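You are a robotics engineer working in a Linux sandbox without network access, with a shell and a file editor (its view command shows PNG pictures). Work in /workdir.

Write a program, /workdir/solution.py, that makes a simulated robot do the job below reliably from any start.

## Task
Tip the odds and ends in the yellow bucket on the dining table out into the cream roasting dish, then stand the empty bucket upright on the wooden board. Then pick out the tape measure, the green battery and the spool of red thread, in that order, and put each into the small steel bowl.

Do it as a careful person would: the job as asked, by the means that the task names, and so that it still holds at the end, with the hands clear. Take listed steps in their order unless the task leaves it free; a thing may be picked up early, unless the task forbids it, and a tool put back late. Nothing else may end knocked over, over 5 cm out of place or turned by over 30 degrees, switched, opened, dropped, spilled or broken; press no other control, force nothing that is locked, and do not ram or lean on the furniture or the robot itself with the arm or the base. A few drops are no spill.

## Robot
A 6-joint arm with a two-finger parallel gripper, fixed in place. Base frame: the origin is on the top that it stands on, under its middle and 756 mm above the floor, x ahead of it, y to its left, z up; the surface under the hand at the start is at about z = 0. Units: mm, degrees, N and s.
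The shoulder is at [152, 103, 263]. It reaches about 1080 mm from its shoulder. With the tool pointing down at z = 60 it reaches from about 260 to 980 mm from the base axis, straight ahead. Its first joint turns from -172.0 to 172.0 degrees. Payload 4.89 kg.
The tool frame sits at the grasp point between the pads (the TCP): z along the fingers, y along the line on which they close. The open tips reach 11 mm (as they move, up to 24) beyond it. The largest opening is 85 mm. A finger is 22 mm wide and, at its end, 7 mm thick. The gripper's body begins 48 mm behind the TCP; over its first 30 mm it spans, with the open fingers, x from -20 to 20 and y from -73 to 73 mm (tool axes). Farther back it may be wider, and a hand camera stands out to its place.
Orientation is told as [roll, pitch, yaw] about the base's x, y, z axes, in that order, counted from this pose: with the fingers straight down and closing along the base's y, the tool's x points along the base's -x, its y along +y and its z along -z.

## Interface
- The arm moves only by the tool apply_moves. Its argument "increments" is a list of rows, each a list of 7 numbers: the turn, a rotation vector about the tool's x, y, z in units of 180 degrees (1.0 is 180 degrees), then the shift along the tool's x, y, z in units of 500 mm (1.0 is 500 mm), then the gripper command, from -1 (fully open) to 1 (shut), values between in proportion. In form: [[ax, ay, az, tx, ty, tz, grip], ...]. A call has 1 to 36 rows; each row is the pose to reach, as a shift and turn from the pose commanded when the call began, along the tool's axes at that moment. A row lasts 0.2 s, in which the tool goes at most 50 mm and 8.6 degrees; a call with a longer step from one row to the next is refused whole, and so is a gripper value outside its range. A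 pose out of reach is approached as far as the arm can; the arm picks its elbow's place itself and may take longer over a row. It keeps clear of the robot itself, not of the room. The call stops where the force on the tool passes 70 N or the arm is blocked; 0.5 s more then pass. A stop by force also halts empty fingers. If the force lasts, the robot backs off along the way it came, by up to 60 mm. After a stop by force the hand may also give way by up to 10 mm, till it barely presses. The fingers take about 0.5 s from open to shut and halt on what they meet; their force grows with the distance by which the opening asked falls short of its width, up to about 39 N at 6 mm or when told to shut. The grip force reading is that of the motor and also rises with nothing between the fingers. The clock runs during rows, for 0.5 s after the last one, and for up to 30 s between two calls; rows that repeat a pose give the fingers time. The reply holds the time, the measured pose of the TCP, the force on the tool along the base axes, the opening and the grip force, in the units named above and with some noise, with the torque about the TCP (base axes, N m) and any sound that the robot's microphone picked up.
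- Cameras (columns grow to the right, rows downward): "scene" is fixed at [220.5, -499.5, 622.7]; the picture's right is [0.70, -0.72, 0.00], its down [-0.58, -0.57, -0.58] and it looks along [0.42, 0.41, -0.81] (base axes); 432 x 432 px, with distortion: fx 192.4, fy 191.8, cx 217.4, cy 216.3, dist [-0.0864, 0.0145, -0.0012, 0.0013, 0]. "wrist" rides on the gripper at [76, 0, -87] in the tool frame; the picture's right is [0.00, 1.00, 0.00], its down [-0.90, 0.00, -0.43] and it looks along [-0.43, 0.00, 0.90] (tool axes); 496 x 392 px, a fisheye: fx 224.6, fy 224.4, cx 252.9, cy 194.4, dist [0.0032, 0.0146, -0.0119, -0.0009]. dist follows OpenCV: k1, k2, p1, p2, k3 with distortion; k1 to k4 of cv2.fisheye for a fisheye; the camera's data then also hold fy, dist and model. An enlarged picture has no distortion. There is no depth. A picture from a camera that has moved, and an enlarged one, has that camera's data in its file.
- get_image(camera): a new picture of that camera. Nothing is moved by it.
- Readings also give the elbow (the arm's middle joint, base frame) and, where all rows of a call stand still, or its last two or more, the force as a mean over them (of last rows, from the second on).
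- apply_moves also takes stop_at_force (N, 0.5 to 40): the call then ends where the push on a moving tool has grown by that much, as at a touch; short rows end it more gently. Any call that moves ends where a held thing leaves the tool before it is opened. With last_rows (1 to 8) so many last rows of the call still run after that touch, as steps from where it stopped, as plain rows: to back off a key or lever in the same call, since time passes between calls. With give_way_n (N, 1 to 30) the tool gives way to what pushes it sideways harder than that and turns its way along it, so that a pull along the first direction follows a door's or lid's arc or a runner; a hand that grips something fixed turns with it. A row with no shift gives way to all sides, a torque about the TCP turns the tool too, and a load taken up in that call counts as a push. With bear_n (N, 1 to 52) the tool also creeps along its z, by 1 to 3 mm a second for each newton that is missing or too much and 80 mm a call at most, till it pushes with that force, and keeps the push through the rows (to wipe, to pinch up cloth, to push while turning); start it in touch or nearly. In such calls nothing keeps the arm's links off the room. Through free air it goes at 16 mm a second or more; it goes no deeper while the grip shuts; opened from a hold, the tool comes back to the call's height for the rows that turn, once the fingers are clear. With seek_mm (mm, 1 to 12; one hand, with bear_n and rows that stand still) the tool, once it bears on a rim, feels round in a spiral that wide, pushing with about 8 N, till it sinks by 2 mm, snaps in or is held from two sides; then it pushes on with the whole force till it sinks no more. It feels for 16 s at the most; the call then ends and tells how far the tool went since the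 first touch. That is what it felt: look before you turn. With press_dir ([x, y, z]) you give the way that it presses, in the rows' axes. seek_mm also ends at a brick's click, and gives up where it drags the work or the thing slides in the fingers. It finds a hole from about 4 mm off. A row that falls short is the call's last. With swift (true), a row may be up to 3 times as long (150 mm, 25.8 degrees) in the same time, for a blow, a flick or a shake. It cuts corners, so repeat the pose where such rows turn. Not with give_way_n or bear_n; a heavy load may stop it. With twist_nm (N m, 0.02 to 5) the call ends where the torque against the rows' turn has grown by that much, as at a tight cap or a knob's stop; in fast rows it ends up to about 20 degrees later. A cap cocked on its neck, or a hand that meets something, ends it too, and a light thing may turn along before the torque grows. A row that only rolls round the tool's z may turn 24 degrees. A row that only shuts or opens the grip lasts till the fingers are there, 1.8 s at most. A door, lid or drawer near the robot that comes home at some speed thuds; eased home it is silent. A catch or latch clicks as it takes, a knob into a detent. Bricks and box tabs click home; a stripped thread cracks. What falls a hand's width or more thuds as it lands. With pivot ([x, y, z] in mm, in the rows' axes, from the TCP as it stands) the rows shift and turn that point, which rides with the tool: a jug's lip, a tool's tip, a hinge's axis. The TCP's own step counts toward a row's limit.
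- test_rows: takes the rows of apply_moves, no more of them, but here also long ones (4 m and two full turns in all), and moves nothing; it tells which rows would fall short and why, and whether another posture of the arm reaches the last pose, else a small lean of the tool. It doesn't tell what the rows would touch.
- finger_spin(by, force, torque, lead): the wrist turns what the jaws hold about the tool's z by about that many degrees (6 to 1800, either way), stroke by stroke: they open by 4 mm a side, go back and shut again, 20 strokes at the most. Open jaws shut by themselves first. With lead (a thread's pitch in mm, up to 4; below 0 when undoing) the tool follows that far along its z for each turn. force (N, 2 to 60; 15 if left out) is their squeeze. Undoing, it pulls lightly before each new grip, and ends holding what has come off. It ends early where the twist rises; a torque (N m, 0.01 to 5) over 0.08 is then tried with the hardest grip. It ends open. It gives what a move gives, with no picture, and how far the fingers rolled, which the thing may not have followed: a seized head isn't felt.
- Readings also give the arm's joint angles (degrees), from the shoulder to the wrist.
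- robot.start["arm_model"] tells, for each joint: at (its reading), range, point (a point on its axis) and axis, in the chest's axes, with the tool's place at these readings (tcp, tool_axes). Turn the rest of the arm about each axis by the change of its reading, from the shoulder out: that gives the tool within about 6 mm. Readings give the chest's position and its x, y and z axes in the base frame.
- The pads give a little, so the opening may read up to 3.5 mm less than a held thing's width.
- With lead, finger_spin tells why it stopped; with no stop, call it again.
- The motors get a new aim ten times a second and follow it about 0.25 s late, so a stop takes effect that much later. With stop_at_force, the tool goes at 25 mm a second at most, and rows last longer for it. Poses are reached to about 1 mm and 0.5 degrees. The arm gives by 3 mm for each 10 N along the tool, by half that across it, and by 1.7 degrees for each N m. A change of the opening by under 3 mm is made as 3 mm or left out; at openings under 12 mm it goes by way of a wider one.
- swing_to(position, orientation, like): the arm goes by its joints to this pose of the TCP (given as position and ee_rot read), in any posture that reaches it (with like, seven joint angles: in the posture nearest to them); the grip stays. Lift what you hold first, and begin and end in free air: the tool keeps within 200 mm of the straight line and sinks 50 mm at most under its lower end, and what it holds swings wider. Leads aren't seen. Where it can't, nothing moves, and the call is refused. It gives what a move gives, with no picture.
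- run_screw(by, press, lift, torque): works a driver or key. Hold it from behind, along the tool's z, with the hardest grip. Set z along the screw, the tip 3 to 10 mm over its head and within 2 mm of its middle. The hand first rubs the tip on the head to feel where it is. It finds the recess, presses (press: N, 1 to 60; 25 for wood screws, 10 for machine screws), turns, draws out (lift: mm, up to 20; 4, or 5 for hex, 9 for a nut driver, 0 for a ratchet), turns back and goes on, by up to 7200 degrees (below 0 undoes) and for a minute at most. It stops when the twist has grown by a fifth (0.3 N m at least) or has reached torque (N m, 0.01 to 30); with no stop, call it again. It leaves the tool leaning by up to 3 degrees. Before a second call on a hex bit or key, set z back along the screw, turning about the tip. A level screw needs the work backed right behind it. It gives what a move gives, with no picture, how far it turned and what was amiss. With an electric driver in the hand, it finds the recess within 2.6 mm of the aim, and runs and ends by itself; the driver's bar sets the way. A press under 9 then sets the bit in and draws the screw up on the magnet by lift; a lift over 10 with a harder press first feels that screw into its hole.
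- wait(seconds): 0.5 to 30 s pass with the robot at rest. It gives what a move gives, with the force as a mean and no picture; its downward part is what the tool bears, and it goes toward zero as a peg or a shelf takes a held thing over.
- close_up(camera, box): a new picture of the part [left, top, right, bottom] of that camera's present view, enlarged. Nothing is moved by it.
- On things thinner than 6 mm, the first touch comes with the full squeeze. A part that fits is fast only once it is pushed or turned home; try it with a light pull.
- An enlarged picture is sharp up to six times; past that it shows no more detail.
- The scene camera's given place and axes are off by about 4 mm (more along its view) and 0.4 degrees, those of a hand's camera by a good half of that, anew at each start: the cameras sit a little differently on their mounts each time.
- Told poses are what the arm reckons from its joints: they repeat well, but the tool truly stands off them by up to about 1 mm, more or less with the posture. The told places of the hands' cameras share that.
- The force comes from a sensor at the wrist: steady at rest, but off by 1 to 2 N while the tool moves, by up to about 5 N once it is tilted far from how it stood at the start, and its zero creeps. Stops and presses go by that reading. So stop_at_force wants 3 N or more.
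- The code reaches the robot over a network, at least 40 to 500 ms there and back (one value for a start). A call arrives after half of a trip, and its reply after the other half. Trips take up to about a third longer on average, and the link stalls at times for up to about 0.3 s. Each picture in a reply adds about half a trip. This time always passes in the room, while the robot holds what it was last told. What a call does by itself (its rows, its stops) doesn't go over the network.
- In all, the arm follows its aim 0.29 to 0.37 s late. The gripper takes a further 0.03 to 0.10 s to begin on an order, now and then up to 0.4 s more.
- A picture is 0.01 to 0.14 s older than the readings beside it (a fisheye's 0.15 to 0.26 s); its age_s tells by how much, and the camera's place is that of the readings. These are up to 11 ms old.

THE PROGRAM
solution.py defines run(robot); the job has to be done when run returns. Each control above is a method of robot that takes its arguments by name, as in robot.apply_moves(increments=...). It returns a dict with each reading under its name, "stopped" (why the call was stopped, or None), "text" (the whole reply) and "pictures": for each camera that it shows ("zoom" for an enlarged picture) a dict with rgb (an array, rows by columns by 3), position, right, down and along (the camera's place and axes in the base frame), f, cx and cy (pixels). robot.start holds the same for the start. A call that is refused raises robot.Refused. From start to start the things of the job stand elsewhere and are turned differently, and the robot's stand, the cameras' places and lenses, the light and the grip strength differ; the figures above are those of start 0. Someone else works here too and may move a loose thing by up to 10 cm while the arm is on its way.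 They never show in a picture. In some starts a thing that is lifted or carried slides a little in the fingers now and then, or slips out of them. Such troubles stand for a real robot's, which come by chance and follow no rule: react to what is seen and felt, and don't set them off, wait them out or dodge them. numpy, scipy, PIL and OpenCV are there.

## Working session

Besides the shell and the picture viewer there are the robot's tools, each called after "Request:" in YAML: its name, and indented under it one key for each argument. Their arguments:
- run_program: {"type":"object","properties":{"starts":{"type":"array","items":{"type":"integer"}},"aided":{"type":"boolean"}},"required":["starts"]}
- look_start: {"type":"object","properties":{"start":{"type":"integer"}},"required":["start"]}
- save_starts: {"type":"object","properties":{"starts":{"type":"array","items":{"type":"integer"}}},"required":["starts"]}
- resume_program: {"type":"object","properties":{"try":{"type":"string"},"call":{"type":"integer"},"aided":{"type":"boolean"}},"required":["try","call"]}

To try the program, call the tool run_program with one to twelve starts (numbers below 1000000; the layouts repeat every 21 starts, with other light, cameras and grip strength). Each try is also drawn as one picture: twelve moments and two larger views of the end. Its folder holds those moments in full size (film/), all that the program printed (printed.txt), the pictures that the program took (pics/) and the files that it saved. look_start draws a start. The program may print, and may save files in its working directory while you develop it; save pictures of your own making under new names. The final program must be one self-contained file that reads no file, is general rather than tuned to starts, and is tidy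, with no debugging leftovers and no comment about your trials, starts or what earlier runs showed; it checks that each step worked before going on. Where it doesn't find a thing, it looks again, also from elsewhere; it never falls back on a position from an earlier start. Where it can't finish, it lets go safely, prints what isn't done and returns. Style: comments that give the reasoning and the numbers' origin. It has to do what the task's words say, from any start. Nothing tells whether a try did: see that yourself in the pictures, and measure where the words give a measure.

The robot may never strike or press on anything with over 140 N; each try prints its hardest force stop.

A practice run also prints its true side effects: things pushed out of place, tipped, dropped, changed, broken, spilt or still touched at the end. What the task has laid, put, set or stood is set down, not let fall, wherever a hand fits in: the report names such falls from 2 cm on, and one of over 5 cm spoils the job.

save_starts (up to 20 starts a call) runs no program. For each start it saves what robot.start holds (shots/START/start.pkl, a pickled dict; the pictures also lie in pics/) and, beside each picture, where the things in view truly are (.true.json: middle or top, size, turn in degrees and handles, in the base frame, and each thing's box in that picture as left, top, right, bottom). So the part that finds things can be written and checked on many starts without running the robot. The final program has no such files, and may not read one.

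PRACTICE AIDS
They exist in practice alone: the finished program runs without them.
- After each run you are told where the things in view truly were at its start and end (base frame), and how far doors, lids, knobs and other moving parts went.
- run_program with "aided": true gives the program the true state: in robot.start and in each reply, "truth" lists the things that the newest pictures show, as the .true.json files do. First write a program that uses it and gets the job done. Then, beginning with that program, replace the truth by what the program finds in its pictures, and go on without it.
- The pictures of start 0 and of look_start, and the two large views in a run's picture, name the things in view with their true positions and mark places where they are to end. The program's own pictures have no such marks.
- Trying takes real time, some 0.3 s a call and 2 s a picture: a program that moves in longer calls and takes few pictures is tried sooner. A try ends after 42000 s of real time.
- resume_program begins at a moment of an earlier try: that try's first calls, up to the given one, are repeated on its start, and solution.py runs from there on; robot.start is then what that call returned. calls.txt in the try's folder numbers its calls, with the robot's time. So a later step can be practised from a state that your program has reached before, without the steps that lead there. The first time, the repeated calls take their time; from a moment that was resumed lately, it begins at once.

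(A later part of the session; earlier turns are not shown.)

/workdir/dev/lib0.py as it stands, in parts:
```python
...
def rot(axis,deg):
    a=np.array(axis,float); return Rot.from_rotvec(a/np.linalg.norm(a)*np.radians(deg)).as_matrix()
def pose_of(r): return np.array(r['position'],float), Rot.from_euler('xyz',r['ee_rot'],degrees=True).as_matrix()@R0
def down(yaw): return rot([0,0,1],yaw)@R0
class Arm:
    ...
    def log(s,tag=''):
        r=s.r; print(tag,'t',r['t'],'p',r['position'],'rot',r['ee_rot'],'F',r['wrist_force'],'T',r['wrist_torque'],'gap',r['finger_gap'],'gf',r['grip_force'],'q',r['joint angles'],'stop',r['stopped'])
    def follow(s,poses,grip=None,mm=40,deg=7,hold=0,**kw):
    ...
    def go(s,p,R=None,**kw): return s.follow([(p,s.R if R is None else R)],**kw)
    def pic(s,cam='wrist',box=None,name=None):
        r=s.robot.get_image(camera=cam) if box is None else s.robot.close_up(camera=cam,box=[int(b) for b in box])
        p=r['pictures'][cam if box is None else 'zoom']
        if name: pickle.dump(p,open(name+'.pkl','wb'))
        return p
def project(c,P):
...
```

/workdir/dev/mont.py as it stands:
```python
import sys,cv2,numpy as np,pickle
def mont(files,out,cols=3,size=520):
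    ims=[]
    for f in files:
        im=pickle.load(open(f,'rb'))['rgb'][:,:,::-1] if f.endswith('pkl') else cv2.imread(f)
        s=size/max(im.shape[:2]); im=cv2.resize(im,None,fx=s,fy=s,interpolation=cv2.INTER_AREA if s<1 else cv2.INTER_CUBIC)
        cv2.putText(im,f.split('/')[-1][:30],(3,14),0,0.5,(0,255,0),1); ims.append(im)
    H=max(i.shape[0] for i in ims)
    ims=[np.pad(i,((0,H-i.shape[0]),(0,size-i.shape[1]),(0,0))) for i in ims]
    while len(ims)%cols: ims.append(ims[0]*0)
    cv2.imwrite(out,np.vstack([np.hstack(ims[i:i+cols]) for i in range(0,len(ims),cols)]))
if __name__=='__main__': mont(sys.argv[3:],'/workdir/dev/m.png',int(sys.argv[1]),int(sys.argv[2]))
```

View /workdir/dev/m.png

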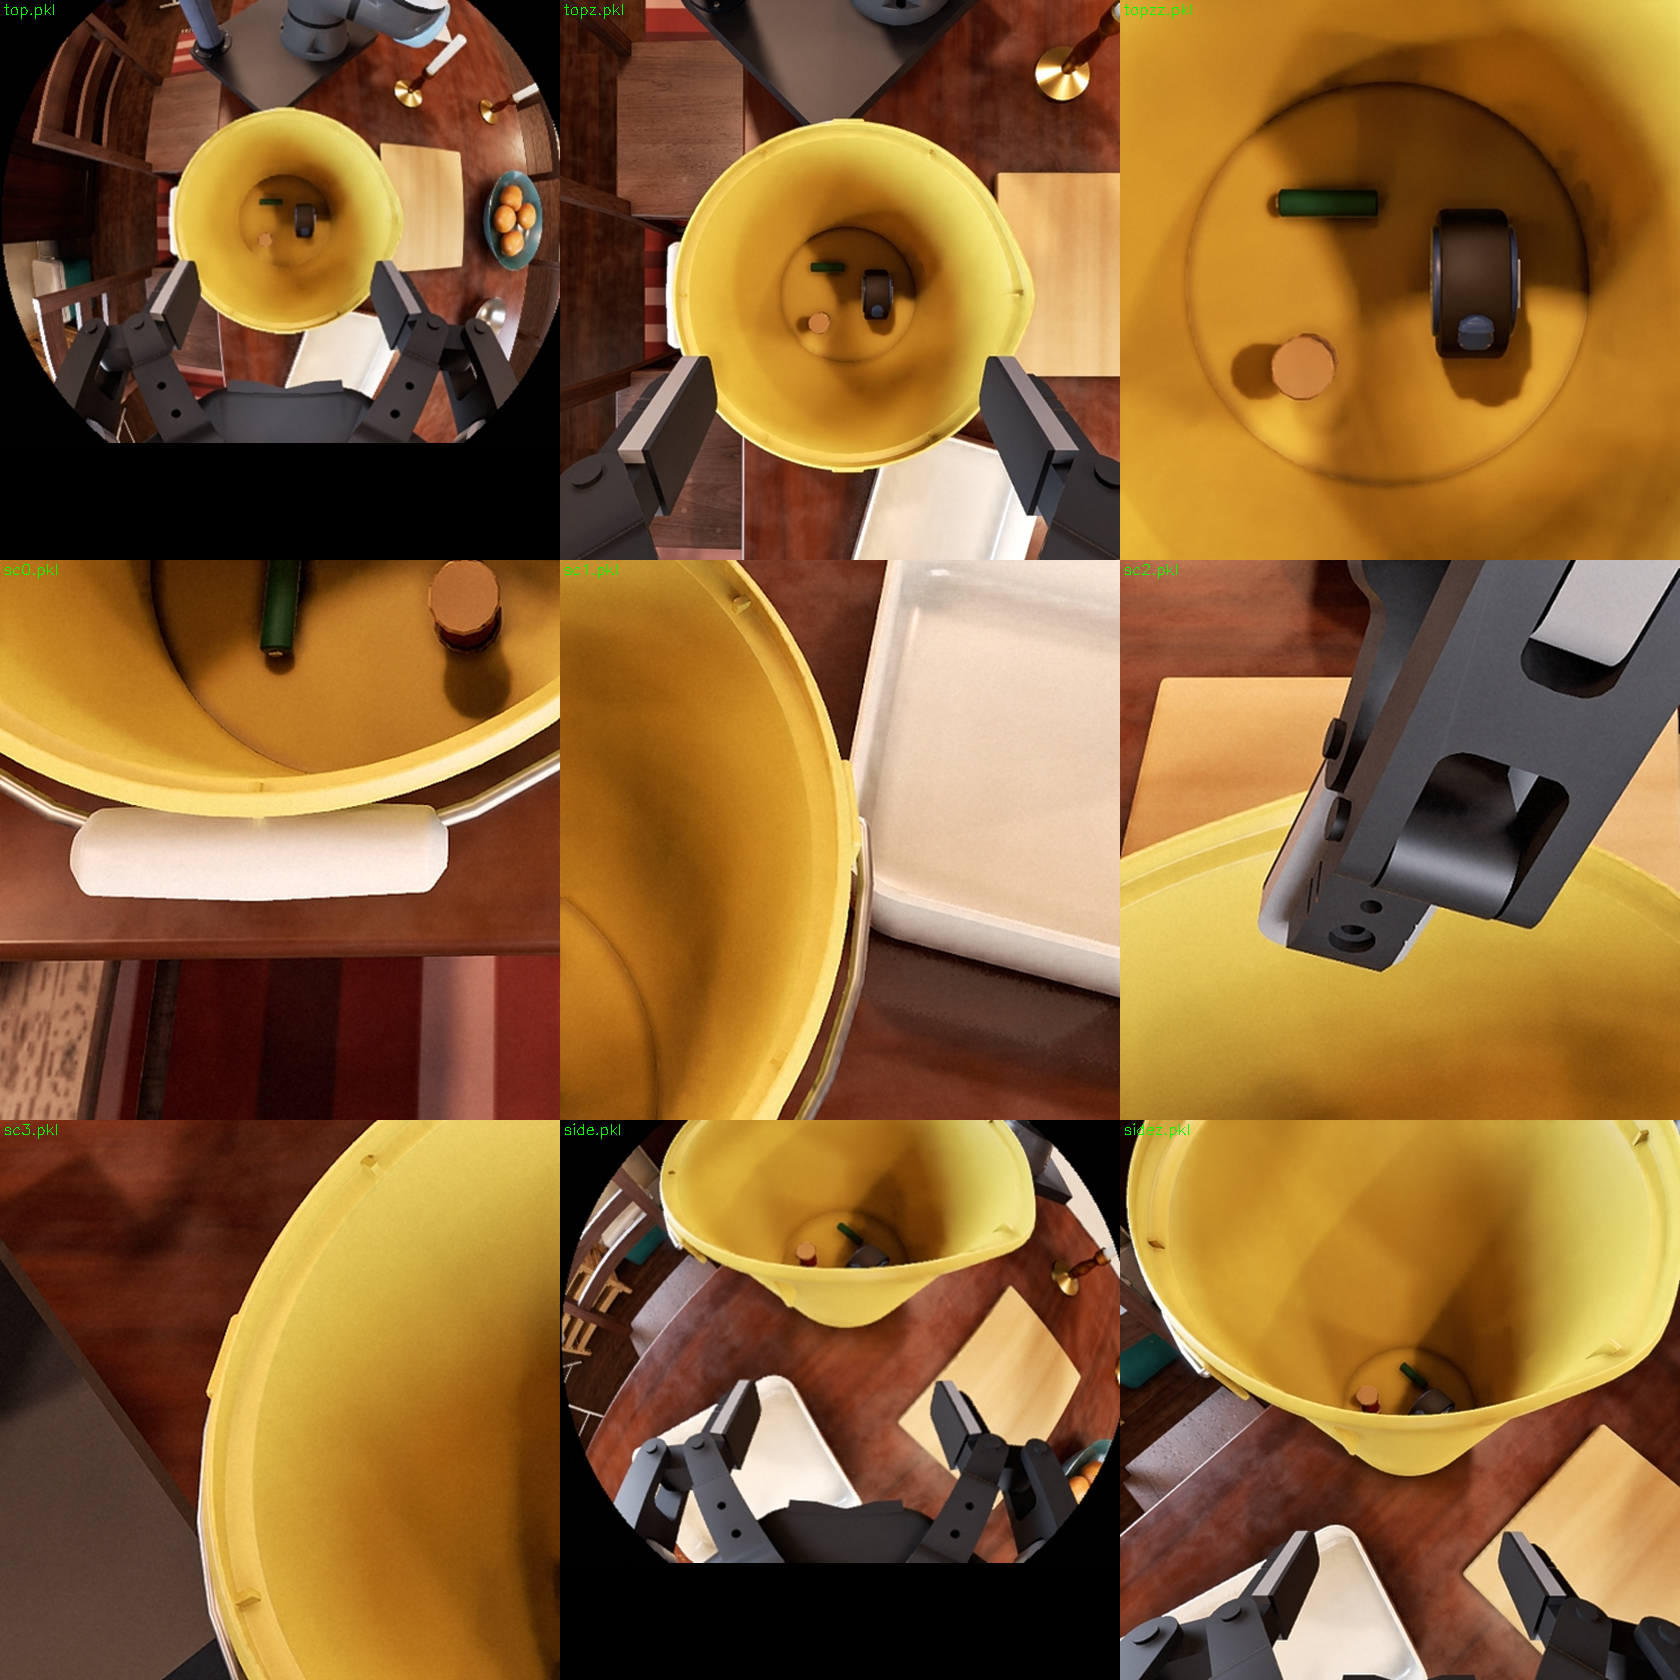

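```bash
cd /workdir; cat >> dev/lib0.py <<'E'
SH=np.array([60.,0,263]); L1,L2,D4,D5,D6=425.,392.,134.,100.,242.
LIM=np.array([[-170,170],[-95,112],[2,164],[-66,273],[-170,170],[-175,175.]])
def ik(p,R,flip=1):
    z=R[:,2]; W=np.array(p)-D6*z-SH; d=np.hypot(W[0],W[1])
    if d<D4: return None
    q1=np.arctan2(W[1],W[0])-np.arcsin(D4/d)
    u=np.array([np.cos(q1),np.sin(q1),0]); v=np.array([-u[1],u[0],0]); up=np.array([0,0,1.])
    n=flip*np.cross(z,v); s5=np.linalg.norm(n); n/=s5
    q5=np.arctan2(flip*s5,z@v)
    a,b=(W-D5*n)@u,(W-D5*n)[2]
    c=(a*a+b*b-L1**2-L2**2)/(2*L1*L2)
    if abs(c)>1: return None
    q3=np.arccos(c); q2=np.arctan2(a,b)-np.arctan2(L2*np.sin(q3),L1+L2*c)
    phi=np.arctan2(-n[2],n@u); q4=(q2+q3-phi+np.radians(76.5))%(2*np.pi)-np.radians(76.5)
    q6=np.arctan2(-(R[:,1]@n),-(R[:,0]@n))
    return np.degrees([q1,q2,q3,q4,q5,-q6])
E
python3 - <<'E'
exec(open('/workdir/dev/lib0.py').read())
for p,e,q in [([474.0, -192.0, 430.5],[-0.2, -0.1, 0.1],[-41.9, -7.6, 0.0, 99.3, 91.9, 90.1, -42.0]),([325.8, -354.0, 448.7],[0.2, 25.7, -44.8],[-65.8, 6.4, 0.0, 80.3, 62.4, 98.7, -19.0]),([499.8, -332.1, 250.2],[-0.3, 35.0, -0.3],[-41.4, 28.0, 0.0, 83.4, 83.8, 112.4, -35.6]),([560.4, -331.8, 449.4],[-0.1, 0.0, -90.2],[-46.4, 12.7, 0.0, 75.2, 87.9, 90.1, 43.8])]:
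    print(np.round(ik(*pose_of(dict(position=p,ee_rot=e))),1),q)
E
```

```text
[-41.9  -7.6  99.4  92.   90.1 -42. ] [-41.9, -7.6, 0.0, 99.3, 91.9, 90.1, -42.0]
[-65.8   6.4  80.3  62.4  98.7 -19.1] [-65.8, 6.4, 0.0, 80.3, 62.4, 98.7, -19.0]
[-41.4  28.   83.4  83.8 112.4 -35.6] [-41.4, 28.0, 0.0, 83.4, 83.8, 112.4, -35.6]
[-46.4  12.8  75.2  87.9  90.1  43.8] [-46.4, 12.7, 0.0, 75.2, 87.9, 90.1, 43.8]
```

```bash
cd /workdir; cat >> dev/lib0.py <<'E'
def show(r,names):
    for t in r.get('truth',[]):
        if t['name'] in names: print('     ',t['name'],t['centre'],'yaw',t.get('yaw'),'tilt',t.get('tilt'),t.get('foot_top_z'),t.get('now',''))
def rim_pose(c,ang,side,lean=7,depth=14,rad=131):
    e=np.array([np.cos(np.radians(ang)),np.sin(np.radians(ang)),0]); up=np.array([0,0,1.])
    l=np.radians(lean); z=-up*np.cos(l)-e*np.sin(l); y=side*(e*np.cos(l)-up*np.sin(l))
    return c+e*rad+up*(265-depth),np.c_[np.cross(y,z),y,z]
E
cat > dev/exp2.py <<'E'
def run(robot):
    a=Arm(robot)
    c=np.array([304,-332,0.])
    a.go([560,-120,420],down(45))
    R=down(45)@rot([0,1,0],75)
    a.go([600,-36,250],R); a.log()
    a.pic(name='side'); a.pic(box=[130,0,370,240],name='sidez')
    a.go([560,-120,420],down(45))
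    a.pic('scene')
    for al in (40,0,90,135,180):
        best=None
        for side in (1,-1):
            p,R=rim_pose(c,225+al,side); q=ik(p,R)
            if best is None or abs(q[5])<abs(best[2][5]): best=(p,R,q)
        p,R,q=best
        print('=== alpha',al,np.round(q))
        a.go([a.p[0],a.p[1],400]); a.go(p-120*R[:,2],R,grip=-0.2,hold=2); a.log('above')
        a.go(p,R,stop_at_force=6,mm=15); a.log('at')
        a.go(a.p,grip=1,hold=5); a.log('shut'); show(a.r,['bucket','bucket handle'])
        a.pic(name=f'w{al}')
        p0=a.p.copy()
        a.go(p0+[0,0,50],mm=10,hold=4); a.log('lift'); show(a.r,['bucket','bucket handle'])
        a.r=robot.wait(seconds=2); a.log('wait'); show(a.r,['bucket','bucket handle'])
        s=a.pic('scene'); u,v=project(s,a.p)[0]; a.pic('scene',box=[u-50,v-50,u+50,v+50],name=f's{al}')
        a.go(p0,mm=10,hold=2); a.go(a.p,grip=-0.2,hold=4); a.log('open'); show(a.r,['bucket','bucket handle'])
        b=[t for t in a.r['truth'] if t['name']=='bucket'][0]; c=np.array(b['centre'][:2]+[0])
        a.go(p-120*R[:,2])
E
cat dev/lib0.py dev/exp2.py > solution.py; python3 -c "
exec(open('dev/lib0.py').read())
R=down(45)@rot([0,1,0],75); print(R[:,2],ik([600,-36,250],R))"
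```

```text
[-0.6830127  -0.6830127  -0.25881905] [ -0.38294035  46.24165956  66.39442361  43.51771783 133.43745821
 -14.69769262]
```

Request:
run_program:
  starts: [0]
  aided: true

```text
start 0: the program ran to its end; ended at 125 s after 66 calls; force stops 0; side effects: none; picture: runs/004_start0/film.png
truly, at the start (base frame, mm): bucket middle [304.0, -332.0, 133.0], turned -45.0 degrees; roasting dish middle [642.0, -495.0, 30.0], turned 29.0 degrees; bread board middle [523.0, -71.0, 8.0], turned 45.0 degrees; tape measure middle [332.0, -304.0, 37.0], turned -45.0 degrees; prep bowl middle [893.0, -133.0, 30.0], turned 13.0 degrees; battery middle [255.0, -325.0, 11.0], turned -45.0 degrees; spool of thread middle [304.0, -389.0, 24.0], turned -45.0 degrees; bucket handle middle [210.0, -426.0, 238.0], turned to 93.0 degrees (shut 93.0, open -93.0); table candle middle [297.0, 127.0, 185.0], turned -45.0 degrees
truly, at the end (base frame, mm): bucket middle [317.0, -332.0, 133.0], turned -45.0 degrees; roasting dish middle [642.0, -495.0, 30.0], turned 29.0 degrees; bread board middle [523.0, -71.0, 8.0], turned 45.0 degrees; tape measure middle [350.0, -270.0, 37.0], turned -40.0 degrees; prep bowl middle [893.0, -133.0, 30.0], turned 13.0 degrees; battery middle [265.0, -285.0, 11.0], turned 137.0 degrees; spool of thread middle [318.0, -285.0, 24.0], turned -59.0 degrees; bucket handle middle [223.0, -426.0, 238.0], turned to 93.0 degrees (shut 93.0, open -93.0); table candle middle [297.0, 127.0, 185.0], turned -45.0 degrees
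truly, parts that move: bucket handle turns from 93 (shut) to -93 (open) degrees: 93 at the start, 74.1 to 93 on the way, 93 at the end
.01] gap 7.6 gf 39.3 q [-54.4, 6.6, 0.0, 101.4, 101.0, 93.1, 35.8] stop None
      bucket [345.0, -326.0, 154.0] yaw -51.0 tilt 15 [-23.0, 332.0] 
      bucket handle [220.0, -411.0, 232.0] yaw None tilt None None 93.0
wait t 95.6 p [444.6, -329.1, 311.8] rot [-6.7, 3.9, -90.1] F [0.4, 0.7, -2.9] T [-0.16, -0.07, -0.01] gap 7.6 gf 38.1 q [-54.3, 6.6, 0.0, 101.4, 101.0, 93.1, 35.8] stop None
      bucket [345.0, -326.0, 154.0] yaw -51.0 tilt 15 [-23.0, 332.0] 
      bucket handle [220.0, -411.0, 232.0] yaw None tilt None None 93.0
open t 101.5 p [444.7, -325.7, 263.7] rot [-8.1, 4.4, -89.9] F [0.0, 0.5, 0.6] T [-0.09, -0.01, 0.02] gap 51.6 gf 0.1 q [-53.7, 9.6, 0.0, 105.3, 106.6, 94.0, 36.2] stop None
      bucket [312.0, -322.0, 133.0] yaw -49.0 tilt 0 [0.0, 265.0] 
      bucket handle [211.0, -409.0, 238.0] yaw None tilt None None 93.0
=== alpha 180 [-48.  -6. 125. 120.  97.  -3.]
above t 106.3 p [414.7, -228.3, 387.8] rot [-3.8, 2.4, -45.0] F [0.1, 0.3, 0.4] T [-0.04, 0.0, 0.0] gap 51.6 gf 0.1 q [-48.9, -10.1, 0.0, 107.2, 95.0, 93.9, -4.0] stop None
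at t 111.8 p [404.6, -230.2, 268.3] rot [-3.8, 2.4, -45.0] F [0.1, 0.6, 0.5] T [-0.08, 0.0, 0.0] gap 51.6 gf 0.1 q [-50.2, -6.2, 0.0, 122.3, 114.0, 94.0, -5.2] stop None
shut t 114.1 p [404.5, -230.2, 268.5] rot [-4.2, 2.4, -45.0] F [-1.4, -0.2, 0.9] T [-0.25, 0.0, 0.01] gap 8.8 gf 38.6 q [-50.0, -6.2, 0.0, 122.3, 114.1, 94.3, -5.0] stop None
      bucket [316.0, -332.0, 133.0] yaw -45.0 tilt 0 [0.0, 265.0] 
      bucket handle [223.0, -426.0, 238.0] yaw None tilt None None 93.0
lift t 116.8 p [404.3, -233.7, 318.2] rot [-4.1, 2.6, -45.0] F [-0.8, 0.2, -4.8] T [-0.07, 0.0, -0.02] gap 8.0 gf 39.0 q [-50.4, -8.7, 0.0, 116.5, 105.7, 94.3, -5.3] stop None
      bucket [340.0, -312.0, 154.0] yaw -45.0 tilt 14 [-9.0, 316.0] 
      bucket handle [231.0, -421.0, 223.0] yaw None tilt None None 93.0
wait t 119.5 p [404.3, -233.7, 318.2] rot [-4.1, 2.6, -45.0] F [-0.6, 0.3, -5.1] T [-0.1, 0.05, -0.02] gap 8.0 gf 39.4 q [-50.3, -8.7, 0.0, 116.5, 105.7, 94.4, -5.3] stop None
      bucket [340.0, -312.0, 154.0] yaw -45.0 tilt 14 [-9.0, 316.0] 
      bucket handle [231.0, -421.0, 223.0] yaw None tilt None None 93.0
open t 123.9 p [404.5, -230.4, 268.5] rot [-3.9, 2.7, -45.0] F [-0.2, 0.1, 0.3] T [-0.01, -0.03, 0.0] gap 51.6 gf 0.0 q [-50.1, -6.0, 0.0, 122.0, 113.7, 94.1, -5.2] stop None
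      bucket [317.0, -332.0, 133.0] yaw -45.0 tilt 0 [0.0, 265.0] 
      bucket handle [223.0, -426.0, 238.0] yaw None tilt None None 93.0
```

```bash
cd /workdir; R=runs/004_start0; cut -c1-150 $R/printed.txt | grep -v "^above\|^t:\|^position\|^ee_rot\|^wrist_\|^finger\|^grip_\|^joint\|^elbow\|^chest" | head -90; python3 dev/mont.py 4 480 $R/{side,sidez,w40,s40,w0,s0,w90,s90,w135,s135,w180,s180}.pkl
```

```text
 t 5.0 p [600.1, -36.9, 250.2] rot [0.7, 74.9, 46.1] F [-0.8, 3.1, 1.9] T [0.04, -0.19, 0.38] gap 85.2 gf 0.0 q [-0.4, 46.1, 0.0, 66.6, 43.8, 133.7, -
=== alpha 40 [-79.  11. 106. 110.  88. -74.]
at t 18.5 p [292.0, -462.4, 251.6] rot [7.1, 0.0, -4.9] F [-0.4, 0.4, 0.3] T [-0.06, -0.05, -0.01] gap 51.1 gf 0.1 q [-79.3, 10.5, 0.0, 106.4, 110.1, 
shut t 20.6 p [292.4, -462.4, 251.7] rot [7.2, 0.0, -4.8] F [-0.2, 0.2, 0.4] T [0.09, 0.04, 0.05] gap 19.6 gf 38.7 q [-79.2, 10.6, 0.0, 106.3, 109.9, 
      bucket [305.0, -324.0, 133.0] yaw -45.0 tilt 0 [0.0, 265.0] 
      bucket handle [212.0, -418.0, 238.0] yaw None tilt None None 92.9
lift t 23.4 p [292.2, -463.0, 301.9] rot [6.3, 0.0, -4.8] F [-0.2, 0.2, -5.6] T [-0.76, 0.03, -0.01] gap 8.4 gf 38.7 q [-79.2, 7.5, 0.0, 102.1, 103.5,
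      bucket [302.0, -362.0, 153.0] yaw -44.0 tilt 14 [-22.0, 328.0] 
      bucket handle [214.0, -417.0, 315.0] yaw None tilt None None 76.9
wait t 26.0 p [292.3, -462.8, 301.5] rot [6.9, 0.0, -4.8] F [0.6, 0.0, -6.8] T [-0.82, 0.18, 0.01] gap 8.8 gf 38.7 q [-79.2, 7.7, 0.0, 101.7, 102.8, 8
      bucket [302.0, -360.0, 153.0] yaw -44.0 tilt 13 [-20.0, 327.0] 
      bucket handle [214.0, -417.0, 315.0] yaw None tilt None None 76.9
open t 30.8 p [291.9, -463.2, 255.5] rot [10.9, 0.1, -5.1] F [0.7, 0.1, 0.6] T [-0.04, 0.1, 0.01] gap 51.1 gf 0.0 q [-79.7, 12.0, 0.0, 103.2, 104.7, 8
      bucket [304.0, -332.0, 133.0] yaw -45.0 tilt 0 [0.0, 265.0] 
      bucket handle [210.0, -426.0, 238.0] yaw None tilt None None 93.0
=== alpha 0 [-90.   0. 119. 114.  85. -46.]
at t 40.9 p [210.9, -424.5, 254.1] rot [9.9, 2.5, -45.0] F [-0.2, -1.2, 0.6] T [0.02, 0.12, 0.0] gap 51.1 gf 0.6 q [-90.6, 1.7, 0.0, 115.7, 108.6, 84.
shut t 43.0 p [211.1, -424.1, 255.0] rot [8.8, 2.5, -45.0] F [-0.8, -0.3, 3.2] T [-0.27, 0.38, 0.0] gap 28.1 gf 38.7 q [-90.2, 1.4, 0.0, 116.0, 109.3,
      bucket [313.0, -323.0, 133.0] yaw -45.0 tilt 0 [0.0, 265.0] 
      bucket handle [219.0, -417.0, 239.0] yaw None tilt None None 92.8
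lift t 45.7 p [210.6, -428.4, 303.9] rot [9.7, 2.5, -45.0] F [0.2, 0.1, -7.0] T [-0.69, 0.67, -0.01] gap 29.6 gf 39.0 q [-90.6, -0.7, 0.0, 110.1, 100.
      bucket [305.0, -342.0, 166.0] yaw -46.0 tilt 7 [13.0, 320.0] 
      bucket handle [218.0, -422.0, 288.0] yaw None tilt None None 93.0
wait t 48.3 p [210.8, -428.2, 303.9] rot [10.0, 2.5, -45.0] F [0.4, 0.4, -7.7] T [-0.75, 0.76, 0.0] gap 29.6 gf 38.6 q [-90.7, -0.7, 0.0, 110.1, 100.6
      bucket [306.0, -342.0, 167.0] yaw -46.0 tilt 7 [14.0, 320.0] 
      bucket handle [218.0, -422.0, 288.0] yaw None tilt None None 93.0
open t 53.2 p [211.1, -425.2, 255.7] rot [10.9, 3.2, -44.9] F [0.6, 0.0, 0.3] T [-0.01, 0.09, 0.0] gap 51.1 gf 0.0 q [-90.7, 2.3, 0.0, 114.5, 106.8, 8
      bucket [317.0, -328.0, 133.0] yaw -47.0 tilt 0 [0.0, 265.0] 
      bucket handle [220.0, -419.0, 238.0] yaw None tilt None None 93.0
=== alpha 90 [-63.  15. 101. 109.  92.  72.]
at t 64.7 p [409.0, -421.0, 254.8] rot [-9.6, 3.0, -135.0] F [0.2, 0.4, 1.1] T [-0.09, 0.02, 0.01] gap 51.1 gf 0.0 q [-64.4, 16.0, 0.0, 98.3, 104.3, 9
shut t 67.0 p [409.1, -421.3, 254.6] rot [-9.3, 3.0, -134.9] F [-0.9, 1.7, 0.9] T [-0.16, -0.06, 0.1] gap 19.2 gf 38.9 q [-64.4, 15.9, 0.0, 98.5, 104.
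      bucket [312.0, -321.0, 133.0] yaw -47.0 tilt 0 [0.0, 265.0] 
      bucket handle [214.0, -411.0, 238.0] yaw None tilt None None 93.0
lift t 69.7 p [409.5, -424.7, 305.1] rot [-9.4, 2.8, -135.1] F [-0.3, 1.0, -6.9] T [-0.84, -0.63, -0.01] gap 20.0 gf 39.1 q [-64.4, 13.9, 0.0, 93.2, 9
      bucket [320.0, -342.0, 166.0] yaw -47.0 tilt 8 [10.0, 321.0] 
      bucket handle [216.0, -419.0, 275.0] yaw None tilt None None 93.0
wait t 72.3 p [409.5, -424.7, 305.1] rot [-9.4, 2.8, -135.1] F [0.0, 1.1, -6.7] T [-0.85, -0.58, 0.01] gap 20.0 gf 39.3 q [-64.4, 13.9, 0.0, 93.2, 97.
      bucket [320.0, -342.0, 166.0] yaw -47.0 tilt 8 [10.0, 321.0] 
      bucket handle [216.0, -419.0, 275.0] yaw None tilt None None 93.0
open t 77.7 p [410.0, -422.3, 257.3] rot [-11.9, 3.6, -134.8] F [-0.1, 0.6, 0.8] T [-0.11, -0.01, -0.01] gap 51.6 gf 0.0 q [-64.2, 17.2, 0.0, 95.8, 10
      bucket [314.0, -325.0, 133.0] yaw -48.0 tilt 0 [0.0, 265.0] 
      bucket handle [215.0, -414.0, 238.0] yaw None tilt None None 93.0
=== alpha 135 [-53.   9. 109. 114.  96.  37.]
at t 88.0 p [445.4, -326.1, 261.3] rot [-6.8, 4.0, -90.1] F [-0.2, 1.0, 1.2] T [-0.16, -0.04, 0.02] gap 51.6 gf 0.0 q [-54.1, 9.1, 0.0, 106.4, 108.3, 
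shut t 90.3 p [445.2, -326.0, 261.3] rot [-7.4, 4.0, -90.0] F [-0.7, 0.3, 1.0] T [-0.09, 0.42, 0.1] gap 8.4 gf 38.7 q [-53.9, 9.4, 0.0, 106.1, 107.8, 
      bucket [310.0, -321.0, 133.0] yaw -49.0 tilt 0 [0.0, 265.0] 
      bucket handle [209.0, -407.0, 238.0] yaw None tilt None None 93.0
lift t 93.0 p [444.7, -329.1, 311.8] rot [-6.6, 3.9, -90.1] F [0.5, 0.7, -2.9] T [-0.16, -0.1, -0.01] gap 7.6 gf 39.3 q [-54.4, 6.6, 0.0, 101.4, 101.0
      bucket [345.0, -326.0, 154.0] yaw -51.0 tilt 15 [-23.0, 332.0] 
      bucket handle [220.0, -411.0, 232.0] yaw None tilt None None 93.0
wait t 95.6 p [444.6, -329.1, 311.8] rot [-6.7, 3.9, -90.1] F [0.4, 0.7, -2.9] T [-0.16, -0.07, -0.01] gap 7.6 gf 38.1 q [-54.3, 6.6, 0.0, 101.4, 101.
      bucket [345.0, -326.0, 154.0] yaw -51.0 tilt 15 [-23.0, 332.0] 
      bucket handle [220.0, -411.0, 232.0] yaw None tilt None None 93.0
open t 101.5 p [444.7, -325.7, 263.7] rot [-8.1, 4.4, -89.9] F [0.0, 0.5, 0.6] T [-0.09, -0.01, 0.02] gap 51.6 gf 0.1 q [-53.7, 9.6, 0.0, 105.3, 106.6
      bucket [312.0, -322.0, 133.0] yaw -49.0 tilt 0 [0.0, 265.0] 
      bucket handle [211.0, -409.0, 238.0] yaw None tilt None None 93.0
=== alpha 180 [-48.  -6. 125. 120.  97.  -3.]
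at t 111.8 p [404.6, -230.2, 268.3] rot [-3.8, 2.4, -45.0] F [0.1, 0.6, 0.5] T [-0.08, 0.0, 0.0] gap 51.6 gf 0.1 q [-50.2, -6.2, 0.0, 122.3, 114.0, 94
shut t 114.1 p [404.5, -230.2, 268.5] rot [-4.2, 2.4, -45.0] F [-1.4, -0.2, 0.9] T [-0.25, 0.0, 0.01] gap 8.8 gf 38.6 q [-50.0, -6.2, 0.0, 122.3, 114.
      bucket [316.0, -332.0, 133.0] yaw -45.0 tilt 0 [0.0, 265.0] 
      bucket handle [223.0, -426.0, 238.0] yaw None tilt None None 93.0
lift t 116.8 p [404.3, -233.7, 318.2] rot [-4.1, 2.6, -45.0] F [-0.8, 0.2, -4.8] T [-0.07, 0.0, -0.02] gap 8.0 gf 39.0 q [-50.4, -8.7, 0.0, 116.5, 105
      bucket [340.0, -312.0, 154.0] yaw -45.0 tilt 14 [-9.0, 316.0] 
      bucket handle [231.0, -421.0, 223.0] yaw None tilt None None 93.0
wait t 119.5 p [404.3, -233.7, 318.2] rot [-4.1, 2.6, -45.0] F [-0.6, 0.3, -5.1] T [-0.1, 0.05, -0.02] gap 8.0 gf 39.4 q [-50.3, -8.7, 0.0, 116.5, 105
      bucket [340.0, -312.0, 154.0] yaw -45.0 tilt 14 [-9.0, 316.0] 
      bucket handle [231.0, -421.0, 223.0] yaw None tilt None None 93.0
open t 123.9 p [404.5, -230.4, 268.5] rot [-3.9, 2.7, -45.0] F [-0.2, 0.1, 0.3] T [-0.01, -0.03, 0.0] gap 51.6 gf 0.0 q [-50.1, -6.0, 0.0, 122.0, 113.
      bucket [317.0, -332.0, 133.0] yaw -45.0 tilt 0 [0.0, 265.0] 
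      bucket handle [223.0, -426.0, 238.0] yaw None tilt None None 93.0
```

View /workdir/dev/m.png

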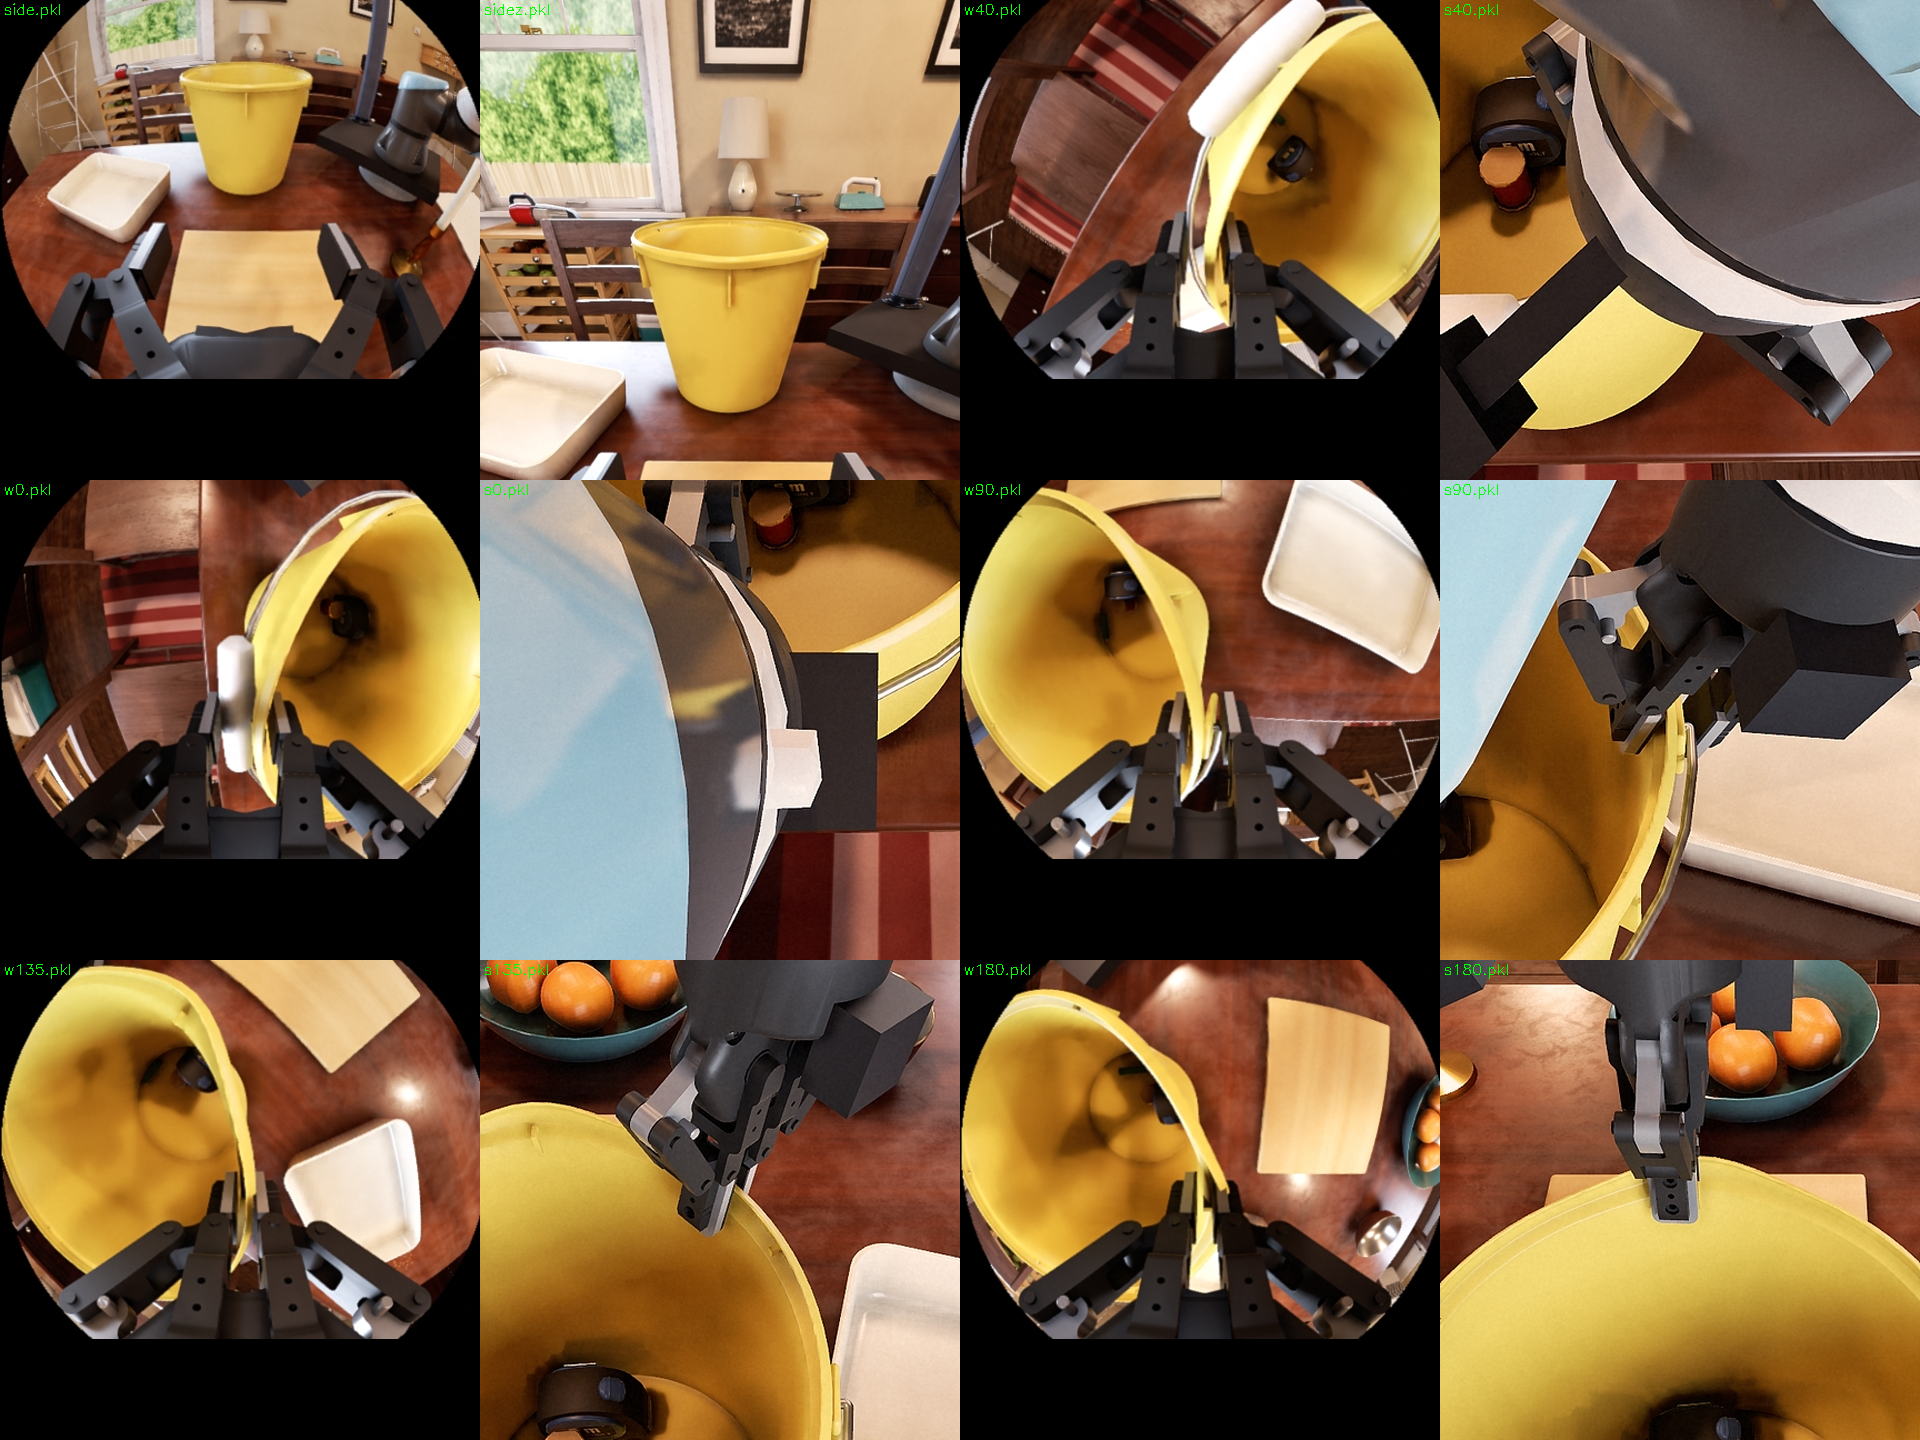

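```bash
cd /workdir
cat >> dev/lib0.py <<'E'
def get(r,name): return [t for t in r['truth'] if t['name']==name][0]
def unit(deg): return np.array([np.cos(np.radians(deg)),np.sin(np.radians(deg)),0])
UP=np.array([0,0,1.])
E
cat > dev/exp3.py <<'E'
import os
def run(robot):
    print(os.getcwd())
    key={474:(0,14),484:(0,36)}.get(int(robot.start['position'][0]))
    if key is None: key=[(180,14),(150,34)][KEYS.index(int(robot.start['position'][0]))]
    al,depth=key
    print('KEY',key)
    a=Arm(robot)
    def sync(): a.p,a.R=pose_of(a.r)
    def brief(tag):
        r=a.r; b=get(r,'bucket'); p,R=pose_of(r)
        print(tag,'p',r['position'],'elev %.0f'%np.degrees(np.arccos(-R[2,2])),'Fz',r['wrist_force'][2],'Tx %.2f'%(R.T@r['wrist_torque'])[0],'gap',r['finger_gap'],'gf',r['grip_force'],'| tilt',b['tilt'],'c_tool',np.round(R.T@(b['centre']-p)),'h',[t['now'] for t in r['truth'] if 'now' in t],'q4',r['joint angles'][4], 'cmd err',np.round(p-a.p))
    c=np.array([304,-332,0.])
    a.go([a.p[0],a.p[1],420]); a.go([500,-100,420]); a.pic('scene')
    ang=225+al
    side=1 if al<90 else -1
    p,R=rim_pose(c,ang,side,depth=depth,rad=134-depth*0.13+(6 if al==0 else 0))
    print(ik(p,R))
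    a.go(p-140*R[:,2],R,grip=-0.3,hold=2); sync()
    a.go(p,R,stop_at_force=6,mm=15); brief('at')
    a.go(a.p,grip=1,hold=5); brief('shut')
    # rim centre frame
    C=c+[0,0,265]; pt,Rt=p-C,R
    dish=np.array([642,-495,0.]); d=unit(119); k=np.cross(UP,d)
    turn=((119+180-ang)+180)%360-180
    if al>90: turn=turn%360-360 if False else turn
    def tool(Cc,Rb): return Cc+Rb@pt,Rb@Rt
    a.go(p+[0,0,130],mm=12,hold=3); brief('lift'); a.pic(name='w_lift')
    def pour(th):
        Rb=rot(k,th)@rot(UP,turn)
        lip=dish-40*d+d*max(0,80-th)*3.6+UP*(110+285*np.sin(np.radians(max(0,92-th))))
        return tool(lip-rot(k,th)@d*137,Rb)
    p1,R1=pour(0); C1=p1-rot(UP,turn)@pt
    print(turn,[np.round(ik(*pour(t))).tolist() for t in (0,40,80,120)])
    a.follow([tool(C+[0,0,130]+(C1-C-[0,0,130])*f,rot(UP,turn*f)) for f in np.linspace(0,1,30)[1:]],hold=2); brief('over')
    th0=0
    for th in (30,50,70,80,90,100,110,120,130):
        a.follow([pour(t) for t in np.arange(th0+2,th+1,2)],hold=3); th0=th
        if th in (50,80,100,120): a.pic(name=f'w{th}'); a.pic('scene',name=f's{th}')
        brief(f'th{th}')
        if th>=80: print('      ',[(t['name'][:4],t['centre']) for t in a.r['truth'] if t['name'][:4] in('tape','batt','spoo')])
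    for th in (90,50,0):
        a.follow([pour(t) for t in np.arange(th0-5,th-1,-5)],hold=3); th0=th; brief(f'th{th}')
    a.pic('scene',name='send')
E
echo done
```

```text
done
```

Request:
save_starts:
  starts: [42,63,84,105]

```text
shots/42: start.pkl, pics/000_scene.true.json, pics/000_wrist.true.json
shots/63: start.pkl, pics/000_scene.true.json, pics/000_wrist.true.json
shots/84: start.pkl, pics/000_scene.true.json, pics/000_wrist.true.json
shots/105: start.pkl, pics/000_scene.true.json, pics/000_wrist.true.json
```

```bash
cd /workdir; python3 - <<'E'
import pickle
for s in (0,21,42,63,84,105): print(s,pickle.load(open(f'shots/{s}/start.pkl','rb'))['position'])
exec(open('/workdir/dev/lib0.py').read())
c=np.array([304,-332,0.])
for al in (0,180,150):
  for side in (1,-1):
    ang=225+al; p,R=rim_pose(c,ang,side); C=c+[0,0,265]; pt,Rt=p-C,R
    dish=np.array([642,-495,0.]); d=unit(119); k=np.cross(UP,d)
    turn=((119+180-ang)+180)%360-180
    def tool(Cc,Rb): return Cc+Rb@pt,Rb@Rt
    def pour(th):
        Rb=rot(k,th)@rot(UP,turn)
        lip=dish-40*d+d*max(0,80-th)*3.6+UP*(110+285*np.sin(np.radians(max(0,92-th))))
        return tool(lip-rot(k,th)@d*137,Rb)
    print(al,side,turn,np.round(ik(p,R)),[np.round(ik(*pour(t))).tolist() for t in (0,40,80,110,130)], pour(0)[0])
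E
```

```text
0 [474.4, -192.1, 358.4]
21 [484.5, -35.9, 422.9]
42 [532.9, 40.2, 353.0]
63 [145.0, -446.1, 419.4]
84 [444.8, -326.0, 374.4]
105 [446.7, -385.0, 383.2]
0 1 74 [-90.   0. 119. 114.  85. 134.] [[-51.0, 48.0, 29.0, 70.0, 89.0, 100.0], [-50.0, 37.0, 46.0, 116.0, 96.0, 99.0], [-48.0, 37.0, 82.0, 192.0, 102.0, 94.0], [-45.0, 48.0, 100.0, 252.0, 106.0, 86.0], [-43.0, 60.0, 99.0, 283.0, 105.0, 80.0]] [ 651.6961924  -512.49239414  380.8263857 ]
0 -1 74 [-90.   0. 119. 114.  85. -46.] [[-51.0, 48.0, 29.0, 70.0, 89.0, -80.0], [-50.0, 37.0, 46.0, 116.0, 96.0, -81.0], [-48.0, 37.0, 82.0, 192.0, 102.0, -86.0], [-45.0, 48.0, 100.0, 252.0, 106.0, -94.0], [-43.0, 60.0, 99.0, 283.0, 105.0, -100.0]] [ 651.6961924  -512.49239414  380.8263857 ]
180 1 -106 [-50.  -6. 126. 121.  97.  -5.] [[-51.0, 48.0, 29.0, 70.0, 89.0, 100.0], [-50.0, 37.0, 46.0, 116.0, 96.0, 99.0], [-48.0, 37.0, 82.0, 192.0, 102.0, 94.0], [-45.0, 48.0, 100.0, 252.0, 106.0, 86.0], [-43.0, 60.0, 99.0, 283.0, 105.0, 80.0]] [ 651.6961924  -512.49239414  380.8263857 ]
180 -1 -106 [-50.  -6. 126. 121.  97. 175.] [[-51.0, 48.0, 29.0, 70.0, 89.0, -80.0], [-50.0, 37.0, 46.0, 116.0, 96.0, -81.0], [-48.0, 37.0, 82.0, 192.0, 102.0, -86.0], [-45.0, 48.0, 100.0, 252.0, 106.0, -94.0], [-43.0, 60.0, 99.0, 283.0, 105.0, -100.0]] [ 651.6961924  -512.49239414  380.8263857 ]
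150 1 -76 [-52.   4. 115. 116.  96.  23.] [[-51.0, 48.0, 29.0, 70.0, 89.0, 100.0], [-50.0, 37.0, 46.0, 116.0, 96.0, 99.0], [-48.0, 37.0, 82.0, 192.0, 102.0, 94.0], [-45.0, 48.0, 100.0, 252.0, 106.0, 86.0], [-43.0, 60.0, 99.0, 283.0, 105.0, 80.0]] [ 651.6961924  -512.49239414  380.8263857 ]
150 -1 -76 [ -52.    4.  115.  116.   96. -157.] [[-51.0, 48.0, 29.0, 70.0, 89.0, -80.0], [-50.0, 37.0, 46.0, 116.0, 96.0, -81.0], [-48.0, 37.0, 82.0, 192.0, 102.0, -86.0], [-45.0, 48.0, 100.0, 252.0, 106.0, -94.0], [-43.0, 60.0, 99.0, 283.0, 105.0, -100.0]] [ 651.6961924  -512.49239414  380.8263857 ]
```

```bash
cd /workdir; sed -i 's/^    key={474.*/    key={474:(0,16),484:(0,36),532:(180,16),444:(150,34)}[int(robot.start["position"][0])]/; /if key is None/d; s/side=1 if al<90 else -1/side=-1 if al<90 else 1/; s/110,120,130)/110,120)/' dev/exp3.py; cat dev/lib0.py dev/exp3.py > solution.py
```

```text
(no output)
```

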